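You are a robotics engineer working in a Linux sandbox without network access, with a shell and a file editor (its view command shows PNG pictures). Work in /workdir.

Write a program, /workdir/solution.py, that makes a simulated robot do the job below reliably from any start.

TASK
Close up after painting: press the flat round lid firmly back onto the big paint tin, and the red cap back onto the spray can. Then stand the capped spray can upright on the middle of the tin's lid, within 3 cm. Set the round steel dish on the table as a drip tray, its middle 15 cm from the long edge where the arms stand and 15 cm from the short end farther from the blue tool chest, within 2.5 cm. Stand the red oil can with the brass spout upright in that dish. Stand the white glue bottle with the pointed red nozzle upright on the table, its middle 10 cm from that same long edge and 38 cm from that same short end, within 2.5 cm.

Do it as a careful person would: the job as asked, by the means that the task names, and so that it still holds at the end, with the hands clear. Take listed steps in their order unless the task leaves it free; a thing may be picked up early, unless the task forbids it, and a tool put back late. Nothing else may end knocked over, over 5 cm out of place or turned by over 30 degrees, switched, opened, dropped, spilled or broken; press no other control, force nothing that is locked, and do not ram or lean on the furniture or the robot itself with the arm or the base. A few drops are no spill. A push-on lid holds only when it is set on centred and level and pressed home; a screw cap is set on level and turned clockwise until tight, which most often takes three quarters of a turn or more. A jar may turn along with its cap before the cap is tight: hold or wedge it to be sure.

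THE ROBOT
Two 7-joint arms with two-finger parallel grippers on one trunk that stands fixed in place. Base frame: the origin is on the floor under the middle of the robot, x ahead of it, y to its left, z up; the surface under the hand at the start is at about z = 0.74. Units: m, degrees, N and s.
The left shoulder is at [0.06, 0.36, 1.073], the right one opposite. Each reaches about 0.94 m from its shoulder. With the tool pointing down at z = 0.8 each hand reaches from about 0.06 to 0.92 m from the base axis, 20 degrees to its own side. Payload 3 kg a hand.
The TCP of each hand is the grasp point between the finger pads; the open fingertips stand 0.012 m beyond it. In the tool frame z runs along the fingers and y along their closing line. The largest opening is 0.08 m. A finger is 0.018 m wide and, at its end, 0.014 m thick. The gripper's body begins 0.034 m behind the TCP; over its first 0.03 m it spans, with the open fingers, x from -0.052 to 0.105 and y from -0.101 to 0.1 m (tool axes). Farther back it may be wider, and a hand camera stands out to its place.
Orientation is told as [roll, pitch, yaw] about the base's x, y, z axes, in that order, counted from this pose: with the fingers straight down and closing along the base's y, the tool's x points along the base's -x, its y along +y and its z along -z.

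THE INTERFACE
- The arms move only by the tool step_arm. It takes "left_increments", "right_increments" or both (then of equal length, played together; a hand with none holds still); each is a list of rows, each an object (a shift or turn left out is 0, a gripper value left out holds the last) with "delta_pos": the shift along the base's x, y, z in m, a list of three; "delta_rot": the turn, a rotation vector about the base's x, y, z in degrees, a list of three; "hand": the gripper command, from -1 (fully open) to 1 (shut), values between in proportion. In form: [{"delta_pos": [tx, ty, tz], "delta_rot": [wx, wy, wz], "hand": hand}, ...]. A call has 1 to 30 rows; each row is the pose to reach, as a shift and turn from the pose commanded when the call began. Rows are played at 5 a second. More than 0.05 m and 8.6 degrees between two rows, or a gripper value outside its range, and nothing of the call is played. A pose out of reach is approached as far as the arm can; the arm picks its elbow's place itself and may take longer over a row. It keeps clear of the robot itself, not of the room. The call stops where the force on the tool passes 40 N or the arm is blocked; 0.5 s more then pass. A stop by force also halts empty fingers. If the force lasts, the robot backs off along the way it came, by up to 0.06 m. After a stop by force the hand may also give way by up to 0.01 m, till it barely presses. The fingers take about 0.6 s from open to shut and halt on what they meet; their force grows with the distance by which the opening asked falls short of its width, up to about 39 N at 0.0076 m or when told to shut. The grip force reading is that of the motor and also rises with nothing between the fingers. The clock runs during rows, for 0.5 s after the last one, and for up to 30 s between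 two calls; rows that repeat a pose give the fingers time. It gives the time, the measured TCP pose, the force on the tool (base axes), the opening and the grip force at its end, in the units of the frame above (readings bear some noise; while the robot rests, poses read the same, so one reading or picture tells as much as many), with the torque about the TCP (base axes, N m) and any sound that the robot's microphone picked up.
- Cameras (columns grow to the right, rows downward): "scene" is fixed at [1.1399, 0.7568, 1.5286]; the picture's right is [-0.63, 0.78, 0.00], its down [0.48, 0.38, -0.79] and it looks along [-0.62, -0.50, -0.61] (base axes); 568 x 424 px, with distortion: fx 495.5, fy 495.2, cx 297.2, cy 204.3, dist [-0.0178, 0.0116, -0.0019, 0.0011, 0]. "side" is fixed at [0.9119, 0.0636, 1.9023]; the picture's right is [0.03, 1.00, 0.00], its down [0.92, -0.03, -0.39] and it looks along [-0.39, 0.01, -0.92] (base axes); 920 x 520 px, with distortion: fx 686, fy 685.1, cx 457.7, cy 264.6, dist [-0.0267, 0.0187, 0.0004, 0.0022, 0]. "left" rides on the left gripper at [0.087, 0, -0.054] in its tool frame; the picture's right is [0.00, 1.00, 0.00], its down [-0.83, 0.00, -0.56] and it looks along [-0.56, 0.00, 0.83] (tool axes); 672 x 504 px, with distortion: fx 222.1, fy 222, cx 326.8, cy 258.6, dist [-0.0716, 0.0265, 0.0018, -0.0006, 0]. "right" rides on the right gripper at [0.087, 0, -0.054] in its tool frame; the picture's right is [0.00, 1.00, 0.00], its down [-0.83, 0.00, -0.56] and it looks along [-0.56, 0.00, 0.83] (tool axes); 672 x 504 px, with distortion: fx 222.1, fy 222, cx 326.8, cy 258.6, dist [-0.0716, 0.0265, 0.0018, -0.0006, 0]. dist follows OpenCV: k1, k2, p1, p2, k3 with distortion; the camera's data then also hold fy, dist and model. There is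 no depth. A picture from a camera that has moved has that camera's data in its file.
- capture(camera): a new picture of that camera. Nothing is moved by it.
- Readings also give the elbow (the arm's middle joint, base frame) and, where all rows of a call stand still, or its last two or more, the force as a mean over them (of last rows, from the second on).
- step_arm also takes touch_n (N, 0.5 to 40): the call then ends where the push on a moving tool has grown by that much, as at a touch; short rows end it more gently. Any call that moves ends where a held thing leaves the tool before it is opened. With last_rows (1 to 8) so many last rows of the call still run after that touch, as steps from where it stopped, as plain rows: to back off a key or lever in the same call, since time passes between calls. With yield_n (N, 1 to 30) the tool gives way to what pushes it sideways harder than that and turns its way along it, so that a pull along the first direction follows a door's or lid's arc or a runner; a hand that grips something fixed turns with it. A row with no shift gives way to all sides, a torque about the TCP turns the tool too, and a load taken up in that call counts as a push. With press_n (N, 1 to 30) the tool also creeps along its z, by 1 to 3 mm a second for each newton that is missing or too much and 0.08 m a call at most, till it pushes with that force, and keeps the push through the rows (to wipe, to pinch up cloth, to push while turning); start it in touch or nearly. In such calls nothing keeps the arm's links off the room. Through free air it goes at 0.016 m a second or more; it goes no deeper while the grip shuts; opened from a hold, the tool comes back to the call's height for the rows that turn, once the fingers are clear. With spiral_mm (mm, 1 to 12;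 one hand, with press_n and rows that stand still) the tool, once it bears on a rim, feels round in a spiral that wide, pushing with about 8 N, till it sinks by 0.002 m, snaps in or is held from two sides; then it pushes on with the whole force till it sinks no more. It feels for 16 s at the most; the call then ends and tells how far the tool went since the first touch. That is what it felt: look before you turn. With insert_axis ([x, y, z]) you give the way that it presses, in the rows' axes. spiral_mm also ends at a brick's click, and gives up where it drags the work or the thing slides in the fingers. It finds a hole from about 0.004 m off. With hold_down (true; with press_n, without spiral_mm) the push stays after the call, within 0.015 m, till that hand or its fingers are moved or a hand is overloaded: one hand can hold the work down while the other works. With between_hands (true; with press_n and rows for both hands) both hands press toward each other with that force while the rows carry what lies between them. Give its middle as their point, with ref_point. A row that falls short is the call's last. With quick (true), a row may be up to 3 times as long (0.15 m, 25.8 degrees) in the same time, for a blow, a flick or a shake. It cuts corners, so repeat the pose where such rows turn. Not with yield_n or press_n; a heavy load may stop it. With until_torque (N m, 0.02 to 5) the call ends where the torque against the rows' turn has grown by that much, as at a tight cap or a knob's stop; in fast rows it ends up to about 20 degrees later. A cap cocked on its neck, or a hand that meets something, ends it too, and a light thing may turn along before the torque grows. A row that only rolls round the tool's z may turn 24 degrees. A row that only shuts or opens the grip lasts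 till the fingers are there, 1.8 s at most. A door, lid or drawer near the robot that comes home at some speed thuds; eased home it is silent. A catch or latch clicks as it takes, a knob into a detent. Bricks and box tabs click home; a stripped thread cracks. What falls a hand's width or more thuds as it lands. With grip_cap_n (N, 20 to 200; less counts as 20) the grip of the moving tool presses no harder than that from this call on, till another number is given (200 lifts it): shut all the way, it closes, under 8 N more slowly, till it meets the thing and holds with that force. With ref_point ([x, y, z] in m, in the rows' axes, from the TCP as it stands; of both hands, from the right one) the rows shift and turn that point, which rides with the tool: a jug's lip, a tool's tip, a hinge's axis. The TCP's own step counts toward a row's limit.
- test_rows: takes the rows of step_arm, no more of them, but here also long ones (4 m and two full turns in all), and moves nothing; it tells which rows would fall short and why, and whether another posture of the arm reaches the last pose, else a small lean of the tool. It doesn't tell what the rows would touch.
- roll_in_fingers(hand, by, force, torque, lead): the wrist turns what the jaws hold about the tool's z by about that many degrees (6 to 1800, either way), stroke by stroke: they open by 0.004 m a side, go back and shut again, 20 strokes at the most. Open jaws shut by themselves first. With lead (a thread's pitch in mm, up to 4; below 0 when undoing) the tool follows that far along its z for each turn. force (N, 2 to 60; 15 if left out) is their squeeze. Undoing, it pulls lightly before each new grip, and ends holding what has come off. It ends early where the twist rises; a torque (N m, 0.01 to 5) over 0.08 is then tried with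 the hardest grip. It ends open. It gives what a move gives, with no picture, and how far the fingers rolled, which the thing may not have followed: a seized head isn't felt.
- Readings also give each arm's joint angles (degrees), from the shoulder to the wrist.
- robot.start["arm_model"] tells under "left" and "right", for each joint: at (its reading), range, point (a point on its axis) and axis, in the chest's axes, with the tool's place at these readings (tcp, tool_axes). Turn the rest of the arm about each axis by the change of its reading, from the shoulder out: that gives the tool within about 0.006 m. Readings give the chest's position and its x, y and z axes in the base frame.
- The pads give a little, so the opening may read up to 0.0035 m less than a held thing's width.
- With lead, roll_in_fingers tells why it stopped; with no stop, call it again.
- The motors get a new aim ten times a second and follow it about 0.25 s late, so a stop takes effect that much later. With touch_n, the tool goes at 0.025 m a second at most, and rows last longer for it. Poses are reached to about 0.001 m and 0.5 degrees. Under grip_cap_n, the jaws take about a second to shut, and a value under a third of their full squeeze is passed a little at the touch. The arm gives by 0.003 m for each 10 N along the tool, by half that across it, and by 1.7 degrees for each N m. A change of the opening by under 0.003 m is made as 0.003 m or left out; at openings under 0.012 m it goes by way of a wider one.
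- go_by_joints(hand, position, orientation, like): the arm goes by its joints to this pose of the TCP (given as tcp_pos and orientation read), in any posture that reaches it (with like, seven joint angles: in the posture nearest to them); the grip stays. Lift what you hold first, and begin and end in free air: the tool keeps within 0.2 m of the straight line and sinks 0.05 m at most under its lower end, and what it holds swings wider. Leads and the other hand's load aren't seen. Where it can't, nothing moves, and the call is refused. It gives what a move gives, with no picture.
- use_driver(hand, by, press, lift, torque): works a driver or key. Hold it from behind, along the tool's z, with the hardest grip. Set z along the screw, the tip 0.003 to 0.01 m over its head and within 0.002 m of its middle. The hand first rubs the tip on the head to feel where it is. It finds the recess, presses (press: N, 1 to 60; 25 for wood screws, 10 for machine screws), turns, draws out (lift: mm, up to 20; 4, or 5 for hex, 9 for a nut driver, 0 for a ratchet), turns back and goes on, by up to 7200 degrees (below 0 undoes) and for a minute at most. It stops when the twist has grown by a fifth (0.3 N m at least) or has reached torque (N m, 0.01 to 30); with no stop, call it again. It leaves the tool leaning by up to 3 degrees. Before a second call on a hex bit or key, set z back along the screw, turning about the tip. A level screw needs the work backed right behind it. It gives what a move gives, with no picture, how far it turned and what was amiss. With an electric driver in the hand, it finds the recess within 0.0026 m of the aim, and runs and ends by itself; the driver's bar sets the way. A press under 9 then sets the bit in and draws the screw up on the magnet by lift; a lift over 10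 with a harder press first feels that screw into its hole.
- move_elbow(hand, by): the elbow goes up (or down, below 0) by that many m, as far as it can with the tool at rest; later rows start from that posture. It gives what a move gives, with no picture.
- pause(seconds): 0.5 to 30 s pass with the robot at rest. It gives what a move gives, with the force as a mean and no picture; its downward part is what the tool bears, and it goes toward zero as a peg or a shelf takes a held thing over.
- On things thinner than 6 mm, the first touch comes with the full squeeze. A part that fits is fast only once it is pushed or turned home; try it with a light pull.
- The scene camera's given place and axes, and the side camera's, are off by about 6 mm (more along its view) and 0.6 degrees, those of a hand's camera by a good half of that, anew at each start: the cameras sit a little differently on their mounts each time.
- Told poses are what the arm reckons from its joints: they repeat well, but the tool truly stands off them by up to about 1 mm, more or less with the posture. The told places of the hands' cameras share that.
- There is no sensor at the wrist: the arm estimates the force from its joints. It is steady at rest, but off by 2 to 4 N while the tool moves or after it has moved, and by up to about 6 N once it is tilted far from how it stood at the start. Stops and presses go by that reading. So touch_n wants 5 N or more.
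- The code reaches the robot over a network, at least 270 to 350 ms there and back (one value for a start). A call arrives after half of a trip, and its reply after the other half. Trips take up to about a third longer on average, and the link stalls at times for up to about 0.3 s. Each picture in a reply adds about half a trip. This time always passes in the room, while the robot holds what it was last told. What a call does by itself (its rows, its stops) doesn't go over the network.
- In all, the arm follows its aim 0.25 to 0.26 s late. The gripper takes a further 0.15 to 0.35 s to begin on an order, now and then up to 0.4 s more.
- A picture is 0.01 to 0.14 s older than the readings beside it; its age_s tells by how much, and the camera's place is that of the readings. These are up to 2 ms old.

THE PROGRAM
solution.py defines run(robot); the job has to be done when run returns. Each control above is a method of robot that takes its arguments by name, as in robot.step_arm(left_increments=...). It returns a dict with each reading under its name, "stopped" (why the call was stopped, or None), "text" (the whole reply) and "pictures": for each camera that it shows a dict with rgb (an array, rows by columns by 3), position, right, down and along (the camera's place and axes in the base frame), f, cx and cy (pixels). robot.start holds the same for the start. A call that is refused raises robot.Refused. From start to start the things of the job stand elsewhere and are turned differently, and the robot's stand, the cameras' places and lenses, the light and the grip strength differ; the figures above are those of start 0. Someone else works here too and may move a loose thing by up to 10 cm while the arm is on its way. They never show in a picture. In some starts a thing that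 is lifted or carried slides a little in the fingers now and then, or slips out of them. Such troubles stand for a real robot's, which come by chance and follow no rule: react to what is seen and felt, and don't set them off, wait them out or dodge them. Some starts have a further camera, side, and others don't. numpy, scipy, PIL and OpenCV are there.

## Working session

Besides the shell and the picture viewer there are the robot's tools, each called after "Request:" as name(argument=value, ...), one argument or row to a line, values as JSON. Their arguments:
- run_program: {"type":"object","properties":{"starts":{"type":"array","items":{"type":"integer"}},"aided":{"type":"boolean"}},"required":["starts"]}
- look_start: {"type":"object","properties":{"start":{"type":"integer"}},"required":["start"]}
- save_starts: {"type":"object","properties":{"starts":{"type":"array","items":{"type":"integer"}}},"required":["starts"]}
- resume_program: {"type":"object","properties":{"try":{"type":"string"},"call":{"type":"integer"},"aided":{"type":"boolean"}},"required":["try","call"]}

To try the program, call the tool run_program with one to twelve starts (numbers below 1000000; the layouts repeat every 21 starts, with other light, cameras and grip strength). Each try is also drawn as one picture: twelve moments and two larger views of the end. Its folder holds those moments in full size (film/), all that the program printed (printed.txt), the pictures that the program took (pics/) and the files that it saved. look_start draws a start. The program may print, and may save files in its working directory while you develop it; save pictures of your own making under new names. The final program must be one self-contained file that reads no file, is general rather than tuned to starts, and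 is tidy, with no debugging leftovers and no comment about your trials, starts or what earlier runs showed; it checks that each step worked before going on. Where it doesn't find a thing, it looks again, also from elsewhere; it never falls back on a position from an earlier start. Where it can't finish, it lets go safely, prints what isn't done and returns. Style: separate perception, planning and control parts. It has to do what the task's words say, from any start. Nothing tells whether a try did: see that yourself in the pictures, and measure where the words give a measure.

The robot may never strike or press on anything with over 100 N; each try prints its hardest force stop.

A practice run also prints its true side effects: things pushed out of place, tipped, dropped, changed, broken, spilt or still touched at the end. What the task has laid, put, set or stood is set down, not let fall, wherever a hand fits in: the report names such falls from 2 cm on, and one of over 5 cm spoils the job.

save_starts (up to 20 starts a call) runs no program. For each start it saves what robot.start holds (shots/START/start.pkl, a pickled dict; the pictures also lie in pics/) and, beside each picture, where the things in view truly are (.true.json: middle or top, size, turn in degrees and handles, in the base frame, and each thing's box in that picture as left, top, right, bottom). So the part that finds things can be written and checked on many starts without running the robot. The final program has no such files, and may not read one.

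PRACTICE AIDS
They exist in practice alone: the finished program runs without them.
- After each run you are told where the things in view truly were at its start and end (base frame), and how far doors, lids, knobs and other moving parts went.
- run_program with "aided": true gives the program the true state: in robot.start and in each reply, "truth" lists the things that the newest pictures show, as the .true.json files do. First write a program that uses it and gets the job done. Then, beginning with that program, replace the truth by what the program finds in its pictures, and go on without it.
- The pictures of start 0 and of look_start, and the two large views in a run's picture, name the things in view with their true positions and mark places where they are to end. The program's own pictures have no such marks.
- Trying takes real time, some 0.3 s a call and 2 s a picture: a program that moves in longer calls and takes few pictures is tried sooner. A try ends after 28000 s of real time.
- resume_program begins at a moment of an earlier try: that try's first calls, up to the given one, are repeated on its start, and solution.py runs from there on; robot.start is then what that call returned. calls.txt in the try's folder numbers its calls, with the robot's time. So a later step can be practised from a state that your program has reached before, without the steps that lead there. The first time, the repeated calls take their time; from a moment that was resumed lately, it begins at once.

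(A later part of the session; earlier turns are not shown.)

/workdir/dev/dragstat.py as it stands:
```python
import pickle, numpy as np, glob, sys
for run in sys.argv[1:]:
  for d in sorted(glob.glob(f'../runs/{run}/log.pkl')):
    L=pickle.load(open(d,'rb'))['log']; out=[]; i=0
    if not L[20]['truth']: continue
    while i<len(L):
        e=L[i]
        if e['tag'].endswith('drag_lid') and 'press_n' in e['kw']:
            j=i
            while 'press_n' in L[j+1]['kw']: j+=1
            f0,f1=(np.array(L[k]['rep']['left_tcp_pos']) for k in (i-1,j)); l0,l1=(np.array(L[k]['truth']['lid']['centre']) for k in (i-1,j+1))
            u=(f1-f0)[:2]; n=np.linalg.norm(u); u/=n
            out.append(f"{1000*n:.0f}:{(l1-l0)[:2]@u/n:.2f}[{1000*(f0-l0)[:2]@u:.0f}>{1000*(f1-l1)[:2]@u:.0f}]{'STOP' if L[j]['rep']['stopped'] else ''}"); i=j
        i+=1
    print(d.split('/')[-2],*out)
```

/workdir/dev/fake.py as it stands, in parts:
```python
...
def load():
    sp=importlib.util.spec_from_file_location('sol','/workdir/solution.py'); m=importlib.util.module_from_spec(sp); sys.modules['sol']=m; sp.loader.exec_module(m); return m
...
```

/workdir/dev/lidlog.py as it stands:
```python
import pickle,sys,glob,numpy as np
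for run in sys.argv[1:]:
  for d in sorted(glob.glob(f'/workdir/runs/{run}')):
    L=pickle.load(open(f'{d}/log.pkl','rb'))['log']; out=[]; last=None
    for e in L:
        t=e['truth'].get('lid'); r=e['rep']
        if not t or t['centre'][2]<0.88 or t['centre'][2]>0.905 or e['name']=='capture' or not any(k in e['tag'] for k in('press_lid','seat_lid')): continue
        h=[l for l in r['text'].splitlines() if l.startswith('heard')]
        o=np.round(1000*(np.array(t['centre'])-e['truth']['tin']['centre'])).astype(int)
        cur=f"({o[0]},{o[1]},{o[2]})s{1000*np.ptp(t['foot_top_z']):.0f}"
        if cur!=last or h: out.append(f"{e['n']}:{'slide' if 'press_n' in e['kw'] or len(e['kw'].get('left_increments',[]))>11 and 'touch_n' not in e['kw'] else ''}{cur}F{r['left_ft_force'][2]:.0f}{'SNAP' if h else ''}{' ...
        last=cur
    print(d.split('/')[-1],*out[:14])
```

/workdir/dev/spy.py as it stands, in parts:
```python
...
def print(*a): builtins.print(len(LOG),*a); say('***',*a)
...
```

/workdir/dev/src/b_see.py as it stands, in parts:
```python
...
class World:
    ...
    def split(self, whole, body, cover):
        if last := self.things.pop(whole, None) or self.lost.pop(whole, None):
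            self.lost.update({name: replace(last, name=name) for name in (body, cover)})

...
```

Request:
run_program(
  starts=[12,7,78,11,1,13,17,82,16,19,9,3],
  aided=true,
)

```text
start 12: the program ran to its end; ended at 195 s after 89 calls; force stops 0; side effects: none; picture: runs/035_start12/film.png
truly, at the start (base frame, m): paint tin middle [0.811, 0.315, 0.818], turned 37.0 degrees; spray can middle [0.464, -0.115, 0.829], turned -162.0 degrees; lid middle [0.54, 0.29, 0.742], turned -90.0 degrees; steel parts dish middle [0.51, -0.292, 0.761], turned 131.0 degrees; table front strip top [0.56, 0.12, 0.74], turned -90.0 degrees; oil can middle [0.604, -0.061, 0.833], turned -67.0 degrees; parts dish top [0.51, -0.292, 0.754], turned 131.0 degrees; glue bottle middle [0.73, 0.073, 0.827], turned -152.0 degrees; red test probe middle [0.791, -0.187, 0.773], turned 155.0 degrees; lid middle [0.55, 0.13, 0.766], turned -90.0 degrees; wall switch middle [0.787, -0.171, 0.756], turned -98.0 degrees; red test lead middle [0.82, -0.186, 0.765]; red lead plug middle [0.806, -0.222, 0.744], turned 146.0 degrees; black test lead middle [0.814, -0.183, 0.747]; spare lead with a bare end middle [0.856, -0.169, 0.767]
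truly, at the end (base frame, m): paint tin middle [0.811, 0.315, 0.818], turned 37.0 degrees; spray can middle [0.464, -0.115, 0.829], turned -162.0 degrees; lid middle [0.811, 0.315, 0.899], turned -127.0 degrees; steel parts dish middle [0.51, -0.292, 0.761], turned 131.0 degrees; table front strip top [0.56, 0.12, 0.74], turned -90.0 degrees; oil can middle [0.604, -0.061, 0.833], turned -67.0 degrees; parts dish top [0.51, -0.292, 0.754], turned 131.0 degrees; glue bottle middle [0.73, 0.073, 0.827], turned -152.0 degrees; multimeter dial middle [0.886, 0.51, 0.779], turned to -60.0 degrees (shut -60.0, open 60.0); multimeter middle [0.9, 0.51, 0.757], turned -90.0 degrees; 10 A cartridge fuse middle [1.03, 0.42, 0.745], turned -68.0 degrees; 6 mm hex key middle [0.878, 0.05, 0.752], turned -74.0 degrees; 3 mm hex key middle [0.867, 0.041, 0.757], turned -74.0 degrees; 2.5 mm hex key middle [0.867, 0.035, 0.757], turned -74.0 degrees; 5 mm hex key middle [0.878, 0.041, 0.752], turned -74.0 degrees; 2.2 mm hex key middle [0.867, 0.031, 0.757], turned -74.0 degrees
truly, parts that move: multimeter dial turns from -60 (shut) to 60 (open) degrees: -60 at the start, -60 to -60 on the way, -60 at the end

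start 7: the program ran to its end; ended at 195 s after 88 calls; force stops 0; side effects: none; picture: runs/035_start7/film.png
truly, at the start (base frame, m): paint tin middle [0.898, 0.3, 0.818], turned 152.0 degrees; spray can middle [0.63, -0.138, 0.829], turned -55.0 degrees; lid middle [0.59, 0.34, 0.742], turned -90.0 degrees; steel parts dish middle [0.572, -0.331, 0.761], turned 12.0 degrees; table front strip top [0.61, 0.17, 0.74], turned -90.0 degrees; oil can middle [0.71, 0.02, 0.833], turned 0.0 degrees; parts dish top [0.572, -0.331, 0.754], turned 12.0 degrees; glue bottle middle [0.772, 0.15, 0.827], turned -8.0 degrees; lid middle [0.6, 0.18, 0.766], turned -90.0 degrees; red test probe middle [0.841, -0.138, 0.773], turned 155.0 degrees; wall switch middle [0.837, -0.121, 0.756], turned -98.0 degrees; red test lead middle [0.87, -0.137, 0.765]; red lead plug middle [0.856, -0.172, 0.744], turned 146.0 degrees; black test lead middle [0.864, -0.133, 0.747]
truly, at the end (base frame, m): paint tin middle [0.898, 0.3, 0.818], turned 152.0 degrees; spray can middle [0.63, -0.138, 0.829], turned -55.0 degrees; lid middle [0.898, 0.3, 0.899], turned -116.0 degrees; steel parts dish middle [0.572, -0.331, 0.761], turned 12.0 degrees; oil can middle [0.71, 0.02, 0.833], turned 0.0 degrees; parts dish top [0.572, -0.331, 0.754], turned 12.0 degrees; glue bottle middle [0.772, 0.15, 0.827], turned -8.0 degrees; 6 mm hex key middle [0.928, 0.1, 0.752], turned -74.0 degrees; 3 mm hex key middle [0.917, 0.091, 0.757], turned -74.0 degrees; 2.5 mm hex key middle [0.917, 0.085, 0.757], turned -74.0 degrees; 5 mm hex key middle [0.928, 0.091, 0.752], turned -74.0 degrees; 2.2 mm hex key middle [0.917, 0.08, 0.757], turned -74.0 degrees; hex key holder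 middle [0.93, 0.097, 0.749], turned -74.0 degrees; 4.5 mm hex key middle [0.927, 0.084, 0.752], turned -74.0 degrees; 2 mm hex key middle [0.917, 0.078, 0.757], turned -74.0 degrees; 1.5 mm hex key middle [0.918, 0.074, 0.757], turned -74.0 degrees
truly, parts that move: wall switch toggle turns from -26 (shut) to 26 (open) degrees: -26 at the start, -26 to -26 on the way, -26 at the end; multimeter dial turns from -60 (shut) to 60 (open) degrees: -60 at the start, -60 to -60 on the way, -60 at the end

start 78: the program ran to its end; ended at 212 s after 94 calls; force stops 0; side effects: none; picture: runs/035_start78/film.png
truly, at the start (base frame, m): paint tin middle [0.721, 0.314, 0.818], turned -20.0 degrees; spray can middle [0.368, -0.151, 0.829], turned -84.0 degrees; lid middle [0.39, 0.29, 0.742], turned -90.0 degrees; steel parts dish middle [0.527, -0.392, 0.761], turned -176.0 degrees; table front strip top [0.41, 0.12, 0.74], turned -90.0 degrees; oil can middle [0.498, -0.086, 0.833], turned 74.0 degrees; parts dish top [0.527, -0.392, 0.754], turned -176.0 degrees; glue bottle middle [0.619, 0.138, 0.827], turned 115.0 degrees; red test probe middle [0.641, -0.188, 0.773], turned 155.0 degrees; wall switch toggle middle [0.623, -0.164, 0.756], turned to -26.0 degrees (shut -26.0, open 26.0); red test lead middle [0.67, -0.187, 0.765]; wall switch middle [0.637, -0.171, 0.756], turned -98.0 degrees; lid middle [0.4, 0.13, 0.766], turned -90.0 degrees; red lead plug middle [0.656, -0.222, 0.744], turned 146.0 degrees; black test lead middle [0.664, -0.183, 0.747]; spare lead with a bare end middle [0.706, -0.169, 0.767]
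truly, at the end (base frame, m): paint tin middle [0.721, 0.314, 0.818], turned -20.0 degrees; spray can middle [0.368, -0.151, 0.829], turned -84.0 degrees; lid middle [0.721, 0.314, 0.899], turned -125.0 degrees; steel parts dish middle [0.527, -0.392, 0.761], turned -176.0 degrees; oil can middle [0.498, -0.086, 0.833], turned 74.0 degrees; parts dish top [0.527, -0.392, 0.754], turned -176.0 degrees; glue bottle middle [0.619, 0.138, 0.827], turned 115.0 degrees; multimeter dial middle [0.736, 0.51, 0.779], turned to -60.0 degrees (shut -60.0, open 60.0); multimeter middle [0.75, 0.51, 0.757], turned -90.0 degrees; 10 A cartridge fuse middle [0.88, 0.42, 0.745], turned -68.0 degrees; 16 A cartridge fuse middle [0.94, 0.43, 0.745], turned -99.0 degrees; 6 mm hex key middle [0.728, 0.05, 0.752], turned -74.0 degrees; 3 mm hex key middle [0.717, 0.041, 0.757], turned -74.0 degrees; 5 mm hex key middle [0.728, 0.041, 0.752], turned -74.0 degrees; 2.5 mm hex key middle [0.717, 0.035, 0.757], turned -74.0 degrees; hex key holder middle [0.73, 0.047, 0.749], turned -74.0 degrees
truly, parts that move: wall switch toggle turns from -26 (shut) to 26 (open) degrees: -26 at the start, -26 to -26 on the way, -26 at the end; multimeter dial turns from -60 (shut) to 60 (open) degrees: -60 at the start, -60 to -60 on the way, -60 at the end

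start 11: the program ran to its end; ended at 208 s after 97 calls; force stops 0; side effects: none; picture: runs/035_start11/film.png
truly, at the start (base frame, m): paint tin middle [0.682, 0.387, 0.818], turned 73.0 degrees; spray can middle [0.53, -0.067, 0.829], turned -172.0 degrees; lid middle [0.49, 0.34, 0.742], turned -90.0 degrees; steel parts dish middle [0.468, -0.319, 0.761], turned 61.0 degrees; table front strip top [0.51, 0.17, 0.74], turned -90.0 degrees; oil can middle [0.652, 0.091, 0.833], turned -139.0 degrees; parts dish top [0.468, -0.319, 0.754], turned 61.0 degrees; glue bottle middle [0.829, 0.237, 0.827], turned 57.0 degrees; red test probe middle [0.741, -0.138, 0.773], turned 155.0 degrees; wall switch toggle middle [0.723, -0.114, 0.756], turned to -26.0 degrees (shut -26.0, open 26.0); wall switch middle [0.737, -0.121, 0.756], turned -98.0 degrees; red test lead middle [0.77, -0.137, 0.765]; black test lead middle [0.764, -0.133, 0.747]; lid middle [0.5, 0.18, 0.766], turned -90.0 degrees; spare lead with a bare end middle [0.806, -0.119, 0.767]; red lead plug middle [0.756, -0.172, 0.744], turned 146.0 degrees
truly, at the end (base frame, m): paint tin middle [0.682, 0.387, 0.818], turned 73.0 degrees; spray can middle [0.53, -0.067, 0.829], turned -172.0 degrees; lid middle [0.682, 0.387, 0.899], turned -115.0 degrees; steel parts dish middle [0.468, -0.319, 0.761], turned 61.0 degrees; table front strip top [0.51, 0.17, 0.74], turned -90.0 degrees; oil can middle [0.652, 0.091, 0.833], turned -139.0 degrees; parts dish top [0.468, -0.319, 0.754], turned 61.0 degrees; glue bottle middle [0.829, 0.237, 0.827], turned 57.0 degrees; multimeter dial middle [0.836, 0.56, 0.779], turned to -60.0 degrees (shut -60.0, open 60.0); multimeter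 middle [0.85, 0.56, 0.757], turned -90.0 degrees; lid middle [0.5, 0.18, 0.766], turned -90.0 degrees; 10 A cartridge fuse middle [0.98, 0.47, 0.745], turned -68.0 degrees; 3 mm hex key middle [0.817, 0.091, 0.757], turned -74.0 degrees; 6 mm hex key middle [0.828, 0.1, 0.752], turned -74.0 degrees; 2.5 mm hex key middle [0.817, 0.085, 0.757], turned -74.0 degrees; 5 mm hex key middle [0.828, 0.091, 0.752], turned -74.0 degrees
truly, parts that move: wall switch toggle turns from -26 (shut) to 26 (open) degrees: -26 at the start, -26 to -26 on the way, -26 at the end; multimeter dial turns from -60 (shut) to 60 (open) degrees: -60 at the start, -60 to -60 on the way, -60 at the end

start 1: the program ran to its end; ended at 202 s after 96 calls; force stops 0; side effects: none; picture: runs/035_start1/film.png
truly, at the start (base frame, m): paint tin middle [0.861, 0.369, 0.818], turned 1.0 degrees; spray can middle [0.489, 0.023, 0.829], turned 27.0 degrees; lid middle [0.54, 0.34, 0.742], turned -90.0 degrees; steel parts dish middle [0.641, -0.198, 0.761], turned 89.0 degrees; table front strip top [0.56, 0.17, 0.74], turned -90.0 degrees; oil can middle [0.713, 0.039, 0.833], turned 164.0 degrees; parts dish top [0.641, -0.198, 0.754], turned 89.0 degrees; glue bottle middle [0.853, 0.179, 0.827], turned -119.0 degrees; red test probe middle [0.791, -0.138, 0.773], turned 155.0 degrees; wall switch middle [0.787, -0.121, 0.756], turned -98.0 degrees; red test lead middle [0.82, -0.137, 0.765]; red lead plug middle [0.806, -0.172, 0.744], turned 146.0 degrees; black test lead middle [0.814, -0.133, 0.747]; lid middle [0.55, 0.18, 0.766], turned -90.0 degrees; spare lead with a bare end middle [0.856, -0.119, 0.767]; black lead plug middle [0.87, -0.111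, 0.744], turned 80.0 degrees
truly, at the end (base frame, m): paint tin middle [0.861, 0.369, 0.818], turned 1.0 degrees; spray can middle [0.489, 0.023, 0.829], turned 27.0 degrees; lid middle [0.861, 0.369, 0.899], turned -116.0 degrees; steel parts dish middle [0.641, -0.198, 0.761], turned 89.0 degrees; table front strip top [0.56, 0.17, 0.74], turned -90.0 degrees; oil can middle [0.713, 0.039, 0.833], turned 164.0 degrees; parts dish top [0.641, -0.198, 0.754], turned 89.0 degrees; glue bottle middle [0.853, 0.179, 0.827], turned -119.0 degrees; multimeter dial middle [0.886, 0.56, 0.779], turned to -60.0 degrees (shut -60.0, open 60.0); multimeter middle [0.9, 0.56, 0.757], turned -90.0 degrees; 10 A cartridge fuse middle [1.03, 0.47, 0.745], turned -68.0 degrees; 6 mm hex key middle [0.878, 0.1, 0.752], turned -74.0 degrees; 16 A cartridge fuse middle [1.09, 0.48, 0.745], turned -99.0 degrees; 3 mm hex key middle [0.867, 0.091, 0.757], turned -74.0 degrees; 5 mm hex key middle [0.878, 0.091, 0.752], turned -74.0 degrees; 2.5 mm hex key middle [0.867, 0.085, 0.757], turned -74.0 degrees
truly, parts that move: wall switch toggle turns from -26 (shut) to 26 (open) degrees: -26 at the start, -26 to -26 on the way, -26 at the end; multimeter dial turns from -60 (shut) to 60 (open) degrees: -60 at the start, -60 to -60 on the way, -60 at the end

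start 13: the program ran to its end; ended at 197 s after 87 calls; force stops 0; side effects: none; picture: runs/035_start13/film.png
truly, at the start (base frame, m): paint tin middle [0.699, 0.396, 0.818], turned -96.0 degrees; spray can middle [0.596, 0.14, 0.829], turned 63.0 degrees; lid middle [0.49, 0.34, 0.742], turned -90.0 degrees; steel parts dish middle [0.612, -0.306, 0.761], turned 5.0 degrees; table front strip top [0.51, 0.17, 0.74], turned -90.0 degrees; oil can middle [0.468, -0.047, 0.833], turned 39.0 degrees; parts dish top [0.612, -0.306, 0.754], turned 5.0 degrees; glue bottle middle [0.8, 0.226, 0.827], turned -66.0 degrees; lid middle [0.5, 0.18, 0.766], turned -90.0 degrees; red test probe middle [0.741, -0.138, 0.773], turned 155.0 degrees; wall switch toggle middle [0.723, -0.114, 0.756], turned to -26.0 degrees (shut -26.0, open 26.0); wall switch middle [0.737, -0.121, 0.756], turned -98.0 degrees; red test lead middle [0.77, -0.137, 0.765]; black test lead middle [0.764, -0.133, 0.747]; red lead plug middle [0.756, -0.172, 0.744], turned 146.0 degrees; spare lead with a bare end middle [0.806, -0.119, 0.767]
truly, at the end (base frame, m): paint tin middle [0.699, 0.396, 0.818], turned -96.0 degrees; spray can middle [0.596, 0.14, 0.829], turned 63.0 degrees; lid middle [0.699, 0.396, 0.899], turned -117.0 degrees; steel parts dish middle [0.612, -0.306, 0.761], turned 5.0 degrees; oil can middle [0.468, -0.047, 0.833], turned 39.0 degrees; parts dish top [0.612, -0.306, 0.754], turned 5.0 degrees; glue bottle middle [0.8, 0.226, 0.827], turned -66.0 degrees; multimeter dial middle [0.836, 0.56, 0.779], turned to -60.0 degrees (shut -60.0, open 60.0); multimeter middle [0.85, 0.56, 0.757], turned -90.0 degrees; lid middle [0.5, 0.18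, 0.766], turned -90.0 degrees; 10 A cartridge fuse middle [0.98, 0.47, 0.745], turned -68.0 degrees; 6 mm hex key middle [0.828, 0.1, 0.752], turned -74.0 degrees; 3 mm hex key middle [0.817, 0.091, 0.757], turned -74.0 degrees; 2.5 mm hex key middle [0.817, 0.085, 0.757], turned -74.0 degrees; 5 mm hex key middle [0.828, 0.091, 0.752], turned -74.0 degrees; 2.2 mm hex key middle [0.817, 0.08, 0.757], turned -74.0 degrees
truly, parts that move: wall switch toggle turns from -26 (shut) to 26 (open) degrees: -26 at the start, -26 to -26 on the way, -26 at the end; multimeter dial turns from -60 (shut) to 60 (open) degrees: -60 at the start, -60 to -60 on the way, -60 at the end

start 17: the program ran to its end; ended at 227 s after 113 calls; force stops 0; side effects: none; picture: runs/035_start17/film.png
truly, at the start (base frame, m): paint tin middle [0.876, 0.362, 0.818], turned -99.0 degrees; spray can middle [0.697, 0.149, 0.829], turned 128.0 degrees; lid middle [0.59, 0.34, 0.742], turned -90.0 degrees; steel parts dish middle [0.569, -0.297, 0.761], turned -161.0 degrees; table front strip top [0.61, 0.17, 0.74], turned -90.0 degrees; oil can middle [0.676, -0.041, 0.833], turned -12.0 degrees; parts dish top [0.569, -0.297, 0.754], turned -161.0 degrees; glue bottle middle [0.814, 0.116, 0.827], turned 81.0 degrees; lid middle [0.6, 0.18, 0.766], turned -90.0 degrees; red test probe middle [0.841, -0.138, 0.773], turned 155.0 degrees
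truly, at the end (base frame, m): paint tin middle [0.876, 0.362, 0.818], turned -99.0 degrees; spray can middle [0.697, 0.149, 0.829], turned 128.0 degrees; lid middle [0.876, 0.362, 0.899], turned -116.0 degrees; steel parts dish middle [0.569, -0.297, 0.761], turned -161.0 degrees; table front strip top [0.61, 0.17, 0.74], turned -90.0 degrees; oil can middle [0.676, -0.041, 0.833], turned -12.0 degrees; parts dish top [0.569, -0.297, 0.754], turned -161.0 degrees; glue bottle middle [0.814, 0.116, 0.827], turned 81.0 degrees; multimeter dial middle [0.936, 0.56, 0.779], turned to -60.0 degrees (shut -60.0, open 60.0); multimeter middle [0.95, 0.56, 0.757], turned -90.0 degrees; 10 A cartridge fuse middle [1.08, 0.47, 0.745], turned -68.0 degrees; 6 mm hex key middle [0.928, 0.1, 0.752], turned -74.0 degrees; 3 mm hex key middle [0.917, 0.091, 0.757], turned -74.0 degrees; 5 mm hex key middle [0.928, 0.091, 0.752], turned -74.0 degrees; 2.5 mm hex key middle [0.917, 0.085, 0.757], turned -74.0 degrees; 2.2 mm hex key middle [0.917, 0.08, 0.757], turned -74.0 degrees
truly, parts that move: wall switch toggle turns from -26 (shut) to 26 (open) degrees: -26 at the start, -26 to -26 on the way, -26 at the end; multimeter dial turns from -60 (shut) to 60 (open) degrees: -60 at the start, -60 to -60 on the way, -60 at the end

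start 82: the program ran to its end; ended at 229 s after 112 calls; force stops 0; side effects: none; picture: runs/035_start82/film.png
truly, at the start (base frame, m): paint tin middle [0.897, 0.345, 0.818], turned 30.0 degrees; spray can middle [0.555, -0.077, 0.829], turned -58.0 degrees; lid middle [0.59, 0.34, 0.742], turned -90.0 degrees; steel parts dish middle [0.623, -0.331, 0.761], turned 1.0 degrees; table front strip top [0.61, 0.17, 0.74], turned -90.0 degrees; oil can middle [0.717, 0.005, 0.833], turned 99.0 degrees; parts dish top [0.623, -0.331, 0.754], turned 1.0 degrees; glue bottle middle [0.826, 0.145, 0.827], turned -81.0 degrees; red test probe middle [0.841, -0.138, 0.773], turned 155.0 degrees; wall switch middle [0.837, -0.121, 0.756], turned -98.0 degrees; lid middle [0.6, 0.18, 0.766], turned -90.0 degrees; red test lead middle [0.87, -0.137, 0.765]; red lead plug middle [0.856, -0.172, 0.744], turned 146.0 degrees; black test lead middle [0.864, -0.133, 0.747]; spare lead with a bare end middle [0.906, -0.119, 0.767]; black lead plug middle [0.92, -0.111, 0.744], turned 80.0 degrees
truly, at the end (base frame, m): paint tin middle [0.897, 0.345, 0.818], turned 30.0 degrees; spray can middle [0.555, -0.077, 0.829], turned -58.0 degrees; lid middle [0.897, 0.345, 0.899], turned -115.0 degrees; steel parts dish middle [0.623, -0.331, 0.761], turned 1.0 degrees; table front strip top [0.61, 0.17, 0.74], turned -90.0 degrees; oil can middle [0.717, 0.005, 0.833], turned 99.0 degrees; parts dish top [0.623, -0.331, 0.754], turned 1.0 degrees; glue bottle middle [0.826, 0.145, 0.827], turned -81.0 degrees; multimeter dial middle [0.936, 0.56, 0.779], turned to -60.0 degrees (shut -60.0, open 60.0); multimeter middle [0.95, 0.56, 0.757], turned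 -90.0 degrees; 10 A cartridge fuse middle [1.08, 0.47, 0.745], turned -68.0 degrees; 6 mm hex key middle [0.928, 0.1, 0.752], turned -74.0 degrees; 3 mm hex key middle [0.917, 0.091, 0.757], turned -74.0 degrees; 5 mm hex key middle [0.928, 0.091, 0.752], turned -74.0 degrees; 2.5 mm hex key middle [0.917, 0.085, 0.757], turned -74.0 degrees; 2.2 mm hex key middle [0.917, 0.08, 0.757], turned -74.0 degrees
truly, parts that move: wall switch toggle turns from -26 (shut) to 26 (open) degrees: -26 at the start, -26 to -26 on the way, -26 at the end; multimeter dial turns from -60 (shut) to 60 (open) degrees: -60 at the start, -60 to -60 on the way, -60 at the end

start 16: the program ran to its end; ended at 183 s after 80 calls; force stops 0; side effects: none; picture: runs/035_start16/film.png
truly, at the start (base frame, m): paint tin middle [0.6, 0.291, 0.818], turned 119.0 degrees; spray can middle [0.36, -0.028, 0.829], turned -118.0 degrees; lid middle [0.39, 0.29, 0.742], turned -90.0 degrees; steel parts dish middle [0.55, -0.36, 0.761], turned -90.0 degrees; table front strip top [0.41, 0.12, 0.74], turned -90.0 degrees; oil can middle [0.389, -0.161, 0.833], turned 173.0 degrees; parts dish top [0.55, -0.36, 0.754], turned -90.0 degrees; glue bottle middle [0.749, 0.189, 0.827], turned -106.0 degrees; red test probe middle [0.641, -0.188, 0.773], turned 155.0 degrees; wall switch toggle middle [0.623, -0.164, 0.756], turned to -26.0 degrees (shut -26.0, open 26.0); wall switch middle [0.637, -0.171, 0.756], turned -98.0 degrees; red test lead middle [0.67, -0.187, 0.765]; multimeter dial middle [0.736, 0.51, 0.779], turned to -60.0 degrees (shut -60.0, open 60.0); black test lead middle [0.664, -0.183, 0.747]; red lead plug middle [0.656, -0.222, 0.744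], turned 146.0 degrees; spare lead with a bare end middle [0.706, -0.169, 0.767]
truly, at the end (base frame, m): paint tin middle [0.6, 0.291, 0.818], turned 119.0 degrees; spray can middle [0.36, -0.028, 0.829], turned -118.0 degrees; lid middle [0.6, 0.291, 0.899], turned -127.0 degrees; steel parts dish middle [0.55, -0.36, 0.761], turned -90.0 degrees; table front strip top [0.41, 0.12, 0.74], turned -90.0 degrees; oil can middle [0.389, -0.161, 0.833], turned 173.0 degrees; parts dish top [0.55, -0.36, 0.754], turned -90.0 degrees; glue bottle middle [0.749, 0.189, 0.827], turned -106.0 degrees; multimeter dial middle [0.736, 0.51, 0.779], turned to -60.0 degrees (shut -60.0, open 60.0); lid middle [0.4, 0.13, 0.766], turned -90.0 degrees; multimeter middle [0.75, 0.51, 0.757], turned -90.0 degrees; 3 mm hex key middle [0.717, 0.041, 0.757], turned -74.0 degrees; 6 mm hex key middle [0.728, 0.05, 0.752], turned -74.0 degrees; 2.5 mm hex key middle [0.717, 0.035, 0.757], turned -74.0 degrees; 5 mm hex key middle [0.728, 0.041, 0.752], turned -74.0 degrees; 2.2 mm hex key middle [0.717, 0.03, 0.757], turned -74.0 degrees
truly, parts that move: wall switch toggle turns from -26 (shut) to 26 (open) degrees: -26 at the start, -26 to -26 on the way, -26 at the end; multimeter dial turns from -60 (shut) to 60 (open) degrees: -60 at the start, -60 to -60 on the way, -60 at the end

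start 19: the program ran to its end; ended at 190 s after 85 calls; force stops 0; side effects: none; picture: runs/035_start19/film.png
truly, at the start (base frame, m): paint tin middle [0.897, 0.345, 0.818], turned 30.0 degrees; spray can middle [0.555, -0.077, 0.829], turned -58.0 degrees; lid middle [0.59, 0.34, 0.742], turned -90.0 degrees; steel parts dish middle [0.623, -0.331, 0.761], turned 1.0 degrees; table front strip top [0.61, 0.17, 0.74], turned -90.0 degrees; oil can middle [0.717, 0.005, 0.833], turned 99.0 degrees; parts dish top [0.623, -0.331, 0.754], turned 1.0 degrees; glue bottle middle [0.826, 0.145, 0.827], turned -81.0 degrees; lid middle [0.6, 0.18, 0.766], turned -90.0 degrees
truly, at the end (base frame, m): paint tin middle [0.897, 0.345, 0.818], turned 30.0 degrees; spray can middle [0.555, -0.077, 0.829], turned -58.0 degrees; lid middle [0.897, 0.345, 0.899], turned -115.0 degrees; steel parts dish middle [0.623, -0.331, 0.761], turned 1.0 degrees; oil can middle [0.717, 0.005, 0.833], turned 99.0 degrees; parts dish top [0.623, -0.331, 0.754], turned 1.0 degrees; glue bottle middle [0.826, 0.145, 0.827], turned -81.0 degrees; multimeter dial middle [0.936, 0.56, 0.779], turned to -60.0 degrees (shut -60.0, open 60.0); multimeter middle [0.95, 0.56, 0.757], turned -90.0 degrees; 6 mm hex key middle [0.928, 0.1, 0.752], turned -74.0 degrees; 3 mm hex key middle [0.917, 0.091, 0.757], turned -74.0 degrees; 5 mm hex key middle [0.928, 0.091, 0.752], turned -74.0 degrees; 2.5 mm hex key middle [0.917, 0.085, 0.757], turned -74.0 degrees; 2.2 mm hex key middle [0.917, 0.08, 0.757], turned -74.0 degrees; hex key holder middle [0.93, 0.097, 0.749], turned -74.0 degrees; 4.5 mm hex key middle [0.927, 0.084, 0.752], turned -74.0 degrees
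truly, parts that move: wall switch toggle turns from -26 (shut) to 26 (open) degrees: -26 at the start, -26 to -26 on the way, -26 at the end; multimeter dial turns from -60 (shut) to 60 (open) degrees: -60 at the start, -60 to -60 on the way, -60 at the end

start 9: the program ran to its end; ended at 224 s after 107 calls; force stops 0; side effects: none; picture: runs/035_start9/film.png
truly, at the start (base frame, m): paint tin middle [0.871, 0.317, 0.818], turned -130.0 degrees; spray can middle [0.464, -0.045, 0.829], turned 106.0 degrees; lid middle [0.54, 0.34, 0.742], turned -90.0 degrees; steel parts dish middle [0.638, -0.332, 0.761], turned -53.0 degrees; table front strip top [0.56, 0.17, 0.74], turned -90.0 degrees; oil can middle [0.574, 0.08, 0.833], turned 8.0 degrees; parts dish top [0.638, -0.332, 0.754], turned -53.0 degrees; glue bottle middle [0.757, 0.143, 0.827], turned -145.0 degrees; red test probe middle [0.791, -0.137, 0.773], turned 155.0 degrees; wall switch middle [0.787, -0.121, 0.756], turned -98.0 degrees; red test lead middle [0.82, -0.136, 0.765]; lid middle [0.55, 0.18, 0.766], turned -90.0 degrees; black test lead middle [0.814, -0.133, 0.747]; red lead plug middle [0.806, -0.172, 0.744], turned 146.0 degrees; spare lead with a bare end middle [0.856, -0.119, 0.767]
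truly, at the end (base frame, m): paint tin middle [0.871, 0.317, 0.818], turned -130.0 degrees; spray can middle [0.464, -0.045, 0.829], turned 106.0 degrees; lid middle [0.871, 0.317, 0.899], turned -116.0 degrees; steel parts dish middle [0.638, -0.332, 0.761], turned -53.0 degrees; oil can middle [0.574, 0.08, 0.833], turned 8.0 degrees; parts dish top [0.638, -0.332, 0.754], turned -53.0 degrees; glue bottle middle [0.757, 0.143, 0.827], turned -145.0 degrees; 6 mm hex key middle [0.878, 0.1, 0.752], turned -74.0 degrees; 3 mm hex key middle [0.867, 0.091, 0.757], turned -74.0 degrees; multimeter dial middle [0.886, 0.56, 0.779], turned to -60.0 degrees (shut -60.0, open 60.0); 5 mm hex key middle [0.878, 0.091, 0.752], turned -74.0 degrees; 2.5 mm hex key middle [0.867, 0.085, 0.757], turned -74.0 degrees; 2.2 mm hex key middle [0.867, 0.081, 0.757], turned -74.0 degrees; hex key holder middle [0.88, 0.097, 0.749], turned -74.0 degrees; 10 A cartridge fuse middle [1.03, 0.47, 0.745], turned -68.0 degrees; 4.5 mm hex key middle [0.877, 0.084, 0.752], turned -74.0 degrees
truly, parts that move: wall switch toggle turns from -26 (shut) to 26 (open) degrees: -26 at the start, -26 to -26 on the way, -26 at the end; multimeter dial turns from -60 (shut) to 60 (open) degrees: -60 at the start, -60 to -60 on the way, -60 at the end

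start 3: the program ran to its end; ended at 174 s after 79 calls; force stops 0; side effects: none; picture: runs/035_start3/film.png
truly, at the start (base frame, m): paint tin middle [0.755, 0.416, 0.818], turned -157.0 degrees; spray can middle [0.597, -0.052, 0.829], turned 42.0 degrees; lid middle [0.54, 0.39, 0.742], turned -90.0 degrees; steel parts dish middle [0.635, -0.275, 0.761], turned -165.0 degrees; table front strip top [0.56, 0.22, 0.74], turned -90.0 degrees; oil can middle [0.66, 0.07, 0.833], turned 0.0 degrees; parts dish top [0.635, -0.275, 0.754], turned -165.0 degrees; glue bottle middle [0.758, 0.193, 0.827], turned -35.0 degrees; lid middle [0.55, 0.23, 0.766], turned -90.0 degrees; red test probe middle [0.791, -0.088, 0.773], turned 155.0 degrees; wall switch middle [0.787, -0.071, 0.756], turned -98.0 degrees; red test lead middle [0.82, -0.087, 0.765]; red lead plug middle [0.806, -0.122, 0.744], turned 146.0 degrees; black test lead middle [0.814, -0.083, 0.747]; spare lead with a bare end middle [0.856, -0.069, 0.767]
truly, at the end (base frame, m): paint tin middle [0.755, 0.416, 0.818], turned -157.0 degrees; spray can middle [0.597, -0.052, 0.829], turned 42.0 degrees; lid middle [0.755, 0.416, 0.899], turned -115.0 degrees; steel parts dish middle [0.635, -0.275, 0.761], turned -165.0 degrees; oil can middle [0.66, 0.07, 0.833], turned 0.0 degrees; parts dish top [0.635, -0.275, 0.754], turned -165.0 degrees; glue bottle middle [0.758, 0.193, 0.827], turned -35.0 degrees; multimeter dial middle [0.886, 0.61, 0.779], turned to -60.0 degrees (shut -60.0, open 60.0); multimeter middle [0.9, 0.61, 0.757], turned -90.0 degrees; lid middle [0.55, 0.23, 0.766], turned -90.0 degrees; 3 mm hex key middle [0.867, 0.141, 0.757], turned -74.0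 degrees; 6 mm hex key middle [0.878, 0.15, 0.752], turned -74.0 degrees; 2.5 mm hex key middle [0.867, 0.135, 0.757], turned -74.0 degrees; 5 mm hex key middle [0.878, 0.141, 0.752], turned -74.0 degrees; 2.2 mm hex key middle [0.867, 0.13, 0.757], turned -74.0 degrees; 10 A cartridge fuse middle [1.03, 0.52, 0.745], turned -68.0 degrees
truly, parts that move: wall switch toggle turns from -26 (shut) to 26 (open) degrees: -26 at the start, -26 to -26 on the way, -26 at the end; multimeter dial turns from -60 (shut) to 60 (open) degrees: -60 at the start, -60 to -60 on the way, -60 at the end
```

```bash
cd /workdir/dev; python3 dragstat.py '035_*'; python3 lidlog.py '035_*' | cut -c1-260; python3 - <<'E'
import pickle,glob,numpy as np
for d in sorted(glob.glob('../runs/035_*/log.pkl')):
    L=pickle.load(open(d,'rb'))['log']; edge=L[0]['truth']['strip']; edge=edge.get('top',edge.get('centre'))[0]-0.13
    print(d.split('/')[-2],[round(1000*(e['truth']['lid']['centre'][0]-edge)) for e in L if e['tag'].endswith('drag_lid') and 'press_n' in e['kw']], 'rubs',sum(e['tag'].endswith('seat_lid') and 'touch_n' in e['kw'] for e in L))
E
```

```text
035_start1 205:0.81[-26>13] 190:0.64[-26>43] 51:0.70[-12>3] 9:0.98[-8>-8]
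035_start11 205:0.74[-26>27] 159:0.68[-22>29] 37:0.74[-10>-0] 7:0.93[-9>-8]
035_start12 204:0.84[-24>9] 205:0.73[-23>32] 84:0.69[-10>16] 19:0.74[-6>-1]
035_start13 204:0.80[-25>15] 121:0.65[-16>27] 31:0.71[-6>3] 7:1.09[-6>-6]
035_start16 205:0.83[-26>9] 206:0.90[-24>-3] 12:0.93[-8>-7]
035_start17 204:0.79[-25>18] 205:0.70[-25>36] 83:0.65[-11>19] 22:0.79[-7>-2]
035_start19 205:0.86[-25>4] 205:0.73[-26>30] 49:0.82[-9>0] 4:0.66[-6>-5]
035_start3 205:0.82[-26>12] 126:0.79[-19>7] 14:0.88[-9>-7]
035_start7 205:0.82[-25>11] 206:0.76[-25>25] 49:0.72[-10>3] 8:0.93[-7>-6]
035_start78 205:0.76[-25>25] 207:0.55[-25>68] 119:0.64[-17>26] 32:0.71[-7>2] 5:1.05[-8>-8]
035_start82 205:0.75[-25>26] 205:0.67[-24>43] 85:0.65[-14>16] 22:0.67[-7>0] 6:0.97[-7>-6]
035_start9 204:0.84[-25>8] 189:0.71[-24>31] 37:0.74[-10>0] 7:0.90[-10>-9]
035_start1 67:slide(-14,20,81)s27F0 74:(-14,21,81)s4F1 75:slide(-5,6,80)s6F4 76:(-5,5,79)s16F0 82:(-5,5,81)s4F2 83:(-1,0,79)s4F2 84:(-1,0,79)s3F-0 95:(0,0,81)s4F34SNAP 96:(0,0,81)s3F1
035_start11 65:slide(-12,20,80)s25F0 72:(-12,20,81)s3F3 73:slide(-3,3,79)s9F5 74:(-3,3,79)s10F-1 82:(-3,3,80)s6F2 83:(0,-1,79)s4F4 84:(0,-1,79)s3F0 96:(0,0,80)s3F34SNAP 97:(0,0,81)s3F0
035_start12 68:slide(-10,23,81)s29F0 75:(-10,23,81)s4F1 76:slide(0,1,79)s3F3 85:(1,1,79)s3F18 88:(0,0,81)s4F37SNAP 89:(0,0,81)s3F-1
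035_start13 65:slide(-11,20,81)s27F1 72:(-11,20,81)s3F1 73:slide(-2,1,79)s3F3 82:(-2,1,79)s4F1 83:(-1,1,79)s4F12 86:(0,0,81)s4F37SNAP 87:(0,0,81)s3F2
035_start16 60:slide(-10,21,81)s27F-1 67:(-11,21,81)s4F2 68:slide(-1,1,79)s3F3 79:(0,0,81)s4F37SNAP 80:(0,0,81)s3F-1
035_start17 68:slide(-13,21,81)s26F0 75:(-13,21,81)s3F0 76:slide(-8,14,81)s4F5 77:(-8,13,80)s20F-1 83:(-9,14,81)s3F0 84:(-5,7,81)s5F6 85:(-5,6,79)s16F-2 91:(-5,6,81)s4F1 92:(-2,2,79)s4F3 93:(-2,2,79)s3F-1 100:(1,0,79)s4F4 101:(1,0,79)s3F-0 112:(0,0,81)s4F35SNA
035_start19 64:slide(-11,21,80)s25F-1 71:(-11,21,81)s3F1 72:slide(0,2,79)s4F4 73:(0,2,79)s3F-2 81:(1,2,79)s3F16 84:(0,0,81)s4F33SNAP 85:(0,0,81)s3F0
035_start3 59:slide(-14,21,81)s4F-1 66:(-14,21,81)s3F2 67:slide(-1,1,79)s3F4 77:(0,1,79)s3F25 78:(0,0,81)s4F33SNAP 79:(0,0,81)s3F-1
035_start7 66:slide(-13,24,81)s3F-2 73:(-13,24,81)s4F-2 74:slide(0,1,79)s3F4 82:(0,1,79)s4F9 87:(0,0,81)s4F34SNAP 88:(0,0,81)s3F-2
035_start78 75:slide(-10,22,80)s26F2 80:(-10,22,81)s3F1 81:slide(0,1,79)s3F4 82:(-1,1,79)s3F1 89:(0,1,79)s3F10 93:(0,0,81)s4F36SNAP 94:(0,0,81)s3F0
035_start82 74:slide(-13,22,80)s25F0 81:(-13,22,81)s4F4 82:slide(-5,8,80)s6F5 83:(-5,8,79)s15F-2 89:(-5,8,81)s3F3 90:(-2,1,79)s3F3 91:(-2,2,79)s3F0 98:(0,0,79)s4F5 99:(0,-1,79)s3F0 110:(1,-1,79)s3F31 111:(0,0,81)s4F37SNAP 112:(0,0,81)s3F-0
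035_start9 70:slide(-11,22,80)s25F-1 77:(-12,22,81)s3F-0 78:slide(-4,9,80)s6F6 79:(-4,8,79)s15F-0 85:(-4,8,81)s4F0 86:(-1,3,79)s8F2 87:(-1,3,79)s3F-1 94:(0,2,79)s4F6 95:(0,2,79)s3F-1 105:(0,1,79)s3F28 106:(0,0,81)s4F35SNAP 107:(0,0,81)s3F0
035_start1 [73, 51, 37, 32] rubs 2
035_start11 [84, 50, 36, 30] rubs 2
035_start12 [74, 53, 40, 33] rubs 1
035_start13 [70, 46, 37, 32] rubs 1
035_start16 [72, 39, 33] rubs 1
035_start17 [76, 51, 41, 34] rubs 4
035_start19 [71, 47, 33, 29] rubs 1
035_start3 [81, 40, 31] rubs 1
035_start7 [72, 44, 32, 26] rubs 1
035_start78 [76, 59, 43, 34, 31] rubs 1
035_start82 [80, 59, 43, 36, 31] rubs 3
035_start9 [72, 47, 35, 30] rubs 3
```

```bash
cd /workdir/dev; grep -l "did not snap home" ../runs/*/printed.txt; cat > pressstat.py <<'E'
import pickle,glob,numpy as np,sys
for run in sys.argv[1:]:
  for d in sorted(glob.glob(f'../runs/{run}/log.pkl')):
    L=pickle.load(open(d,'rb'))['log']; out=[]
    P=[e for e in L if e['tag'].endswith('press_lid') and e['name']=='step_arm']
    for e in P:
        r=e['rep']; h=any(l.startswith('heard') for l in r['text'].splitlines())
        out.append(f"{r['left_ft_force'][2]:.0f}{'S' if h else ''}{'!' if 'passed' in (r['stopped'] or '') else ''}")
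    if P: print(d.split('/')[-2][:3],d.split('start')[1].split('/')[0],'p%d'%P[0]['rep']['left_orientation'][1],*out,end=' | ')
E
python3 pressstat.py '02[3-8]_*' '03[0-5]_*'
```

```text
023 0 p0 -1 1 13 22 27 31 34 34 -2 | 023 1 p-10 0 2 9 17 24 29 31 37S -1 | 023 2 p0 1 2 10 20 25 30 35S 2 | 023 3 p0 0 1 10 20 28 35S 1 | 023 4 p0 -1 -0 9 20 25 35S 0 | 023 5 p0 1 2 10 19 26 29 36S 1 | 023 6 p0 2 2 11 21 26 32 33 36 -2 | 023 7 p-19 1 -1 1 9 16 24 27 33S -1 | 024 1 p-9 1 1 9 18 24 27 35S -1 | 024 10 p0 0 1 10 18 25 30 35S 1 | 024 11 p0 1 2 12 21 28 32 34 35 0 | 024 12 p0 1 1 10 17 25 30 38S 0 | 024 13 p0 1 1 12 21 26 31 34 35 0 | 024 14 p0 4 -0 2 12 20 28 31 39S 0 | 024 15 p0 2 1 0 11 19 27 35S 1 | 024 8 p0 1 2 9 18 26 30 35S -2 | 024 9 p-20 -1 0 7 17 23 28 34S -4 | 025 10 p0 1 2 10 20 27 32 32 36 0 | 025 11 p0 1 2 12 21 28 29 35 34 -0 | 025 13 p0 0 2 10 22 27 30 36S -0 | 025 16 p0 1 1 14 21 27 32 34 36 -2 | 025 17 p-20 -0 0 8 18 23 28 35S -0 | 025 18 p-9 -2 -2 8 17 24 34S -2 | 025 19 p-20 2 2 9 17 24 28 32 34 -1 | 025 20 p0 2 3 12 20 27 30 35S 1 | 025 34 p0 3 2 10 20 27 30 37S -2 | 026 19 p-19 2 2 9 18 22 29 31 34 -1 | 026 21 p0 0 1 11 22 28 38S -0 | 026 23 p0 0 1 9 20 27 29 35S -3 | 026 30 p-20 0 2 9 18 24 29 35S -1 | 026 31 p0 1 2 10 19 26 29 36S -2 | 026 34 p0 2 2 11 21 28 30 38S 0 | 026 36 p0 -1 -2 11 19 26 37S -2 | 026 38 p-20 -0 0 8 16 24 29S -0 | 027 52 p0 0 0 10 19 25 33S -2 | 027 53 p0 0 2 11 20 28 30 34 35 -2 | 027 54 p0 1 1 10 19 24 28 37S 0 | 027 55 p0 2 1 10 20 28 31 33 35 -2 | 027 56 p0 2 1 13 20 26 32 33 36 -2 | 027 57 p0 2 3 12 20 26 30 37S -0 | 027 58 p0 -1 -1 14 22 35S -3 | 027 59 p-19 1 2 9 19 23 28 31 38S 0 | 027 60 p-10 3 2 9 19 24 28 36S 0 | 027 61 p-19 2 2 8 17 22 28 33S -2 | 027 62 p0 0 3 12 20 27 31 36S 1 | 027 63 p0 -1 -0 11 21 28 0S! -2 | 028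 10 p0 1 2 10 19 25 35S 0 | 028 11 p0 1 2 11 22 27 35S -1 | 028 13 p0 1 2 10 21 26 30 33 35 1S | 028 16 p0 0 1 12 23 30 36S -1 | 028 19 p-20 2 1 8 16 24 28 34S -0 | 028 53 p0 2 1 12 20 29 32S -3 | 028 55 p0 1 1 11 20 28 30 37S -0 | 028 56 p0 1 1 11 22 27 31 37S -1 | 030 19 p-20 2 1 9 16 23 28 34S -1 | 030 50 p0 1 2 9 18 25 29 32 35 0S | 030 55 p0 2 0 11 21 26 36S -1 | 030 57 p0 2 3 12 20 27 30 36S -0 | 030 68 p0 0 3 10 17 25 29 34S -3 | 030 74 p0 -0 1 13 20 27 37S -0 | 030 76 p0 -0 2 11 21 28 31 32 36 -1 | 030 77 p0 -0 2 11 22 27 30 36S -0 | 030 78 p0 1 3 12 20 27 30 33 35 1 | 030 79 p0 0 -0 14 23 34S -1 | 030 80 p-19 -1 0 8 16 24 28 34S -2 | 030 81 p-10 3 1 10 18 24 29 38S 2 | 031 10 p0 1 1 9 21 25 30 32 35 1 | 031 13 p0 2 2 11 22 27 34S 1 | 031 16 p0 2 1 12 27 28 30 5S! 1 | 031 2 p0 0 3 11 18 26 31 31 38S -0 | 031 4 p0 -0 1 10 19 25 32S -1 | 031 6 p0 4 1 11 19 26 37S 1 | 031 7 p-19 2 2 9 17 23 28 32 34 -1S | 031 77 p0 -0 0 11 20 28 36S 0 | 031 78 p0 2 2 11 21 26 31 36S -0 | 031 9 p-20 -1 -1 7 16 24 29 31 33 -0S | 032 12 p0 1 1 10 19 25 31S 0 | 032 3 p0 0 -0 10 20 26 34S -0 | 032 77 p0 2 1 12 20 28 30 33 37 1 | 035 1 p-10 1 2 9 17 24 28 34S 1 | 035 11 p0 1 1 11 23 28 34S 0 | 035 12 p0 1 1 10 18 24 29 37S -1 | 035 13 p0 2 1 12 21 27 37S 2 | 035 16 p0 1 0 13 20 28 37S -1 | 035 17 p-20 -1 -0 8 17 24 28 35S -2 | 035 19 p-20 2 2 8 16 23 28 33S 0 | 035 3 p0 2 1 11 20 25 33S -1 | 035 7 p-20 3 3 9 16 24 28 31 34S -2 | 035 78 p0 1 2 10 20 27 30 36S 0 | 035 82 p-20 3 3 9 16 24 27 31 37S -0 | 035 9 p-19 -1 -0 8 17 23 28 35S 0 | 
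```

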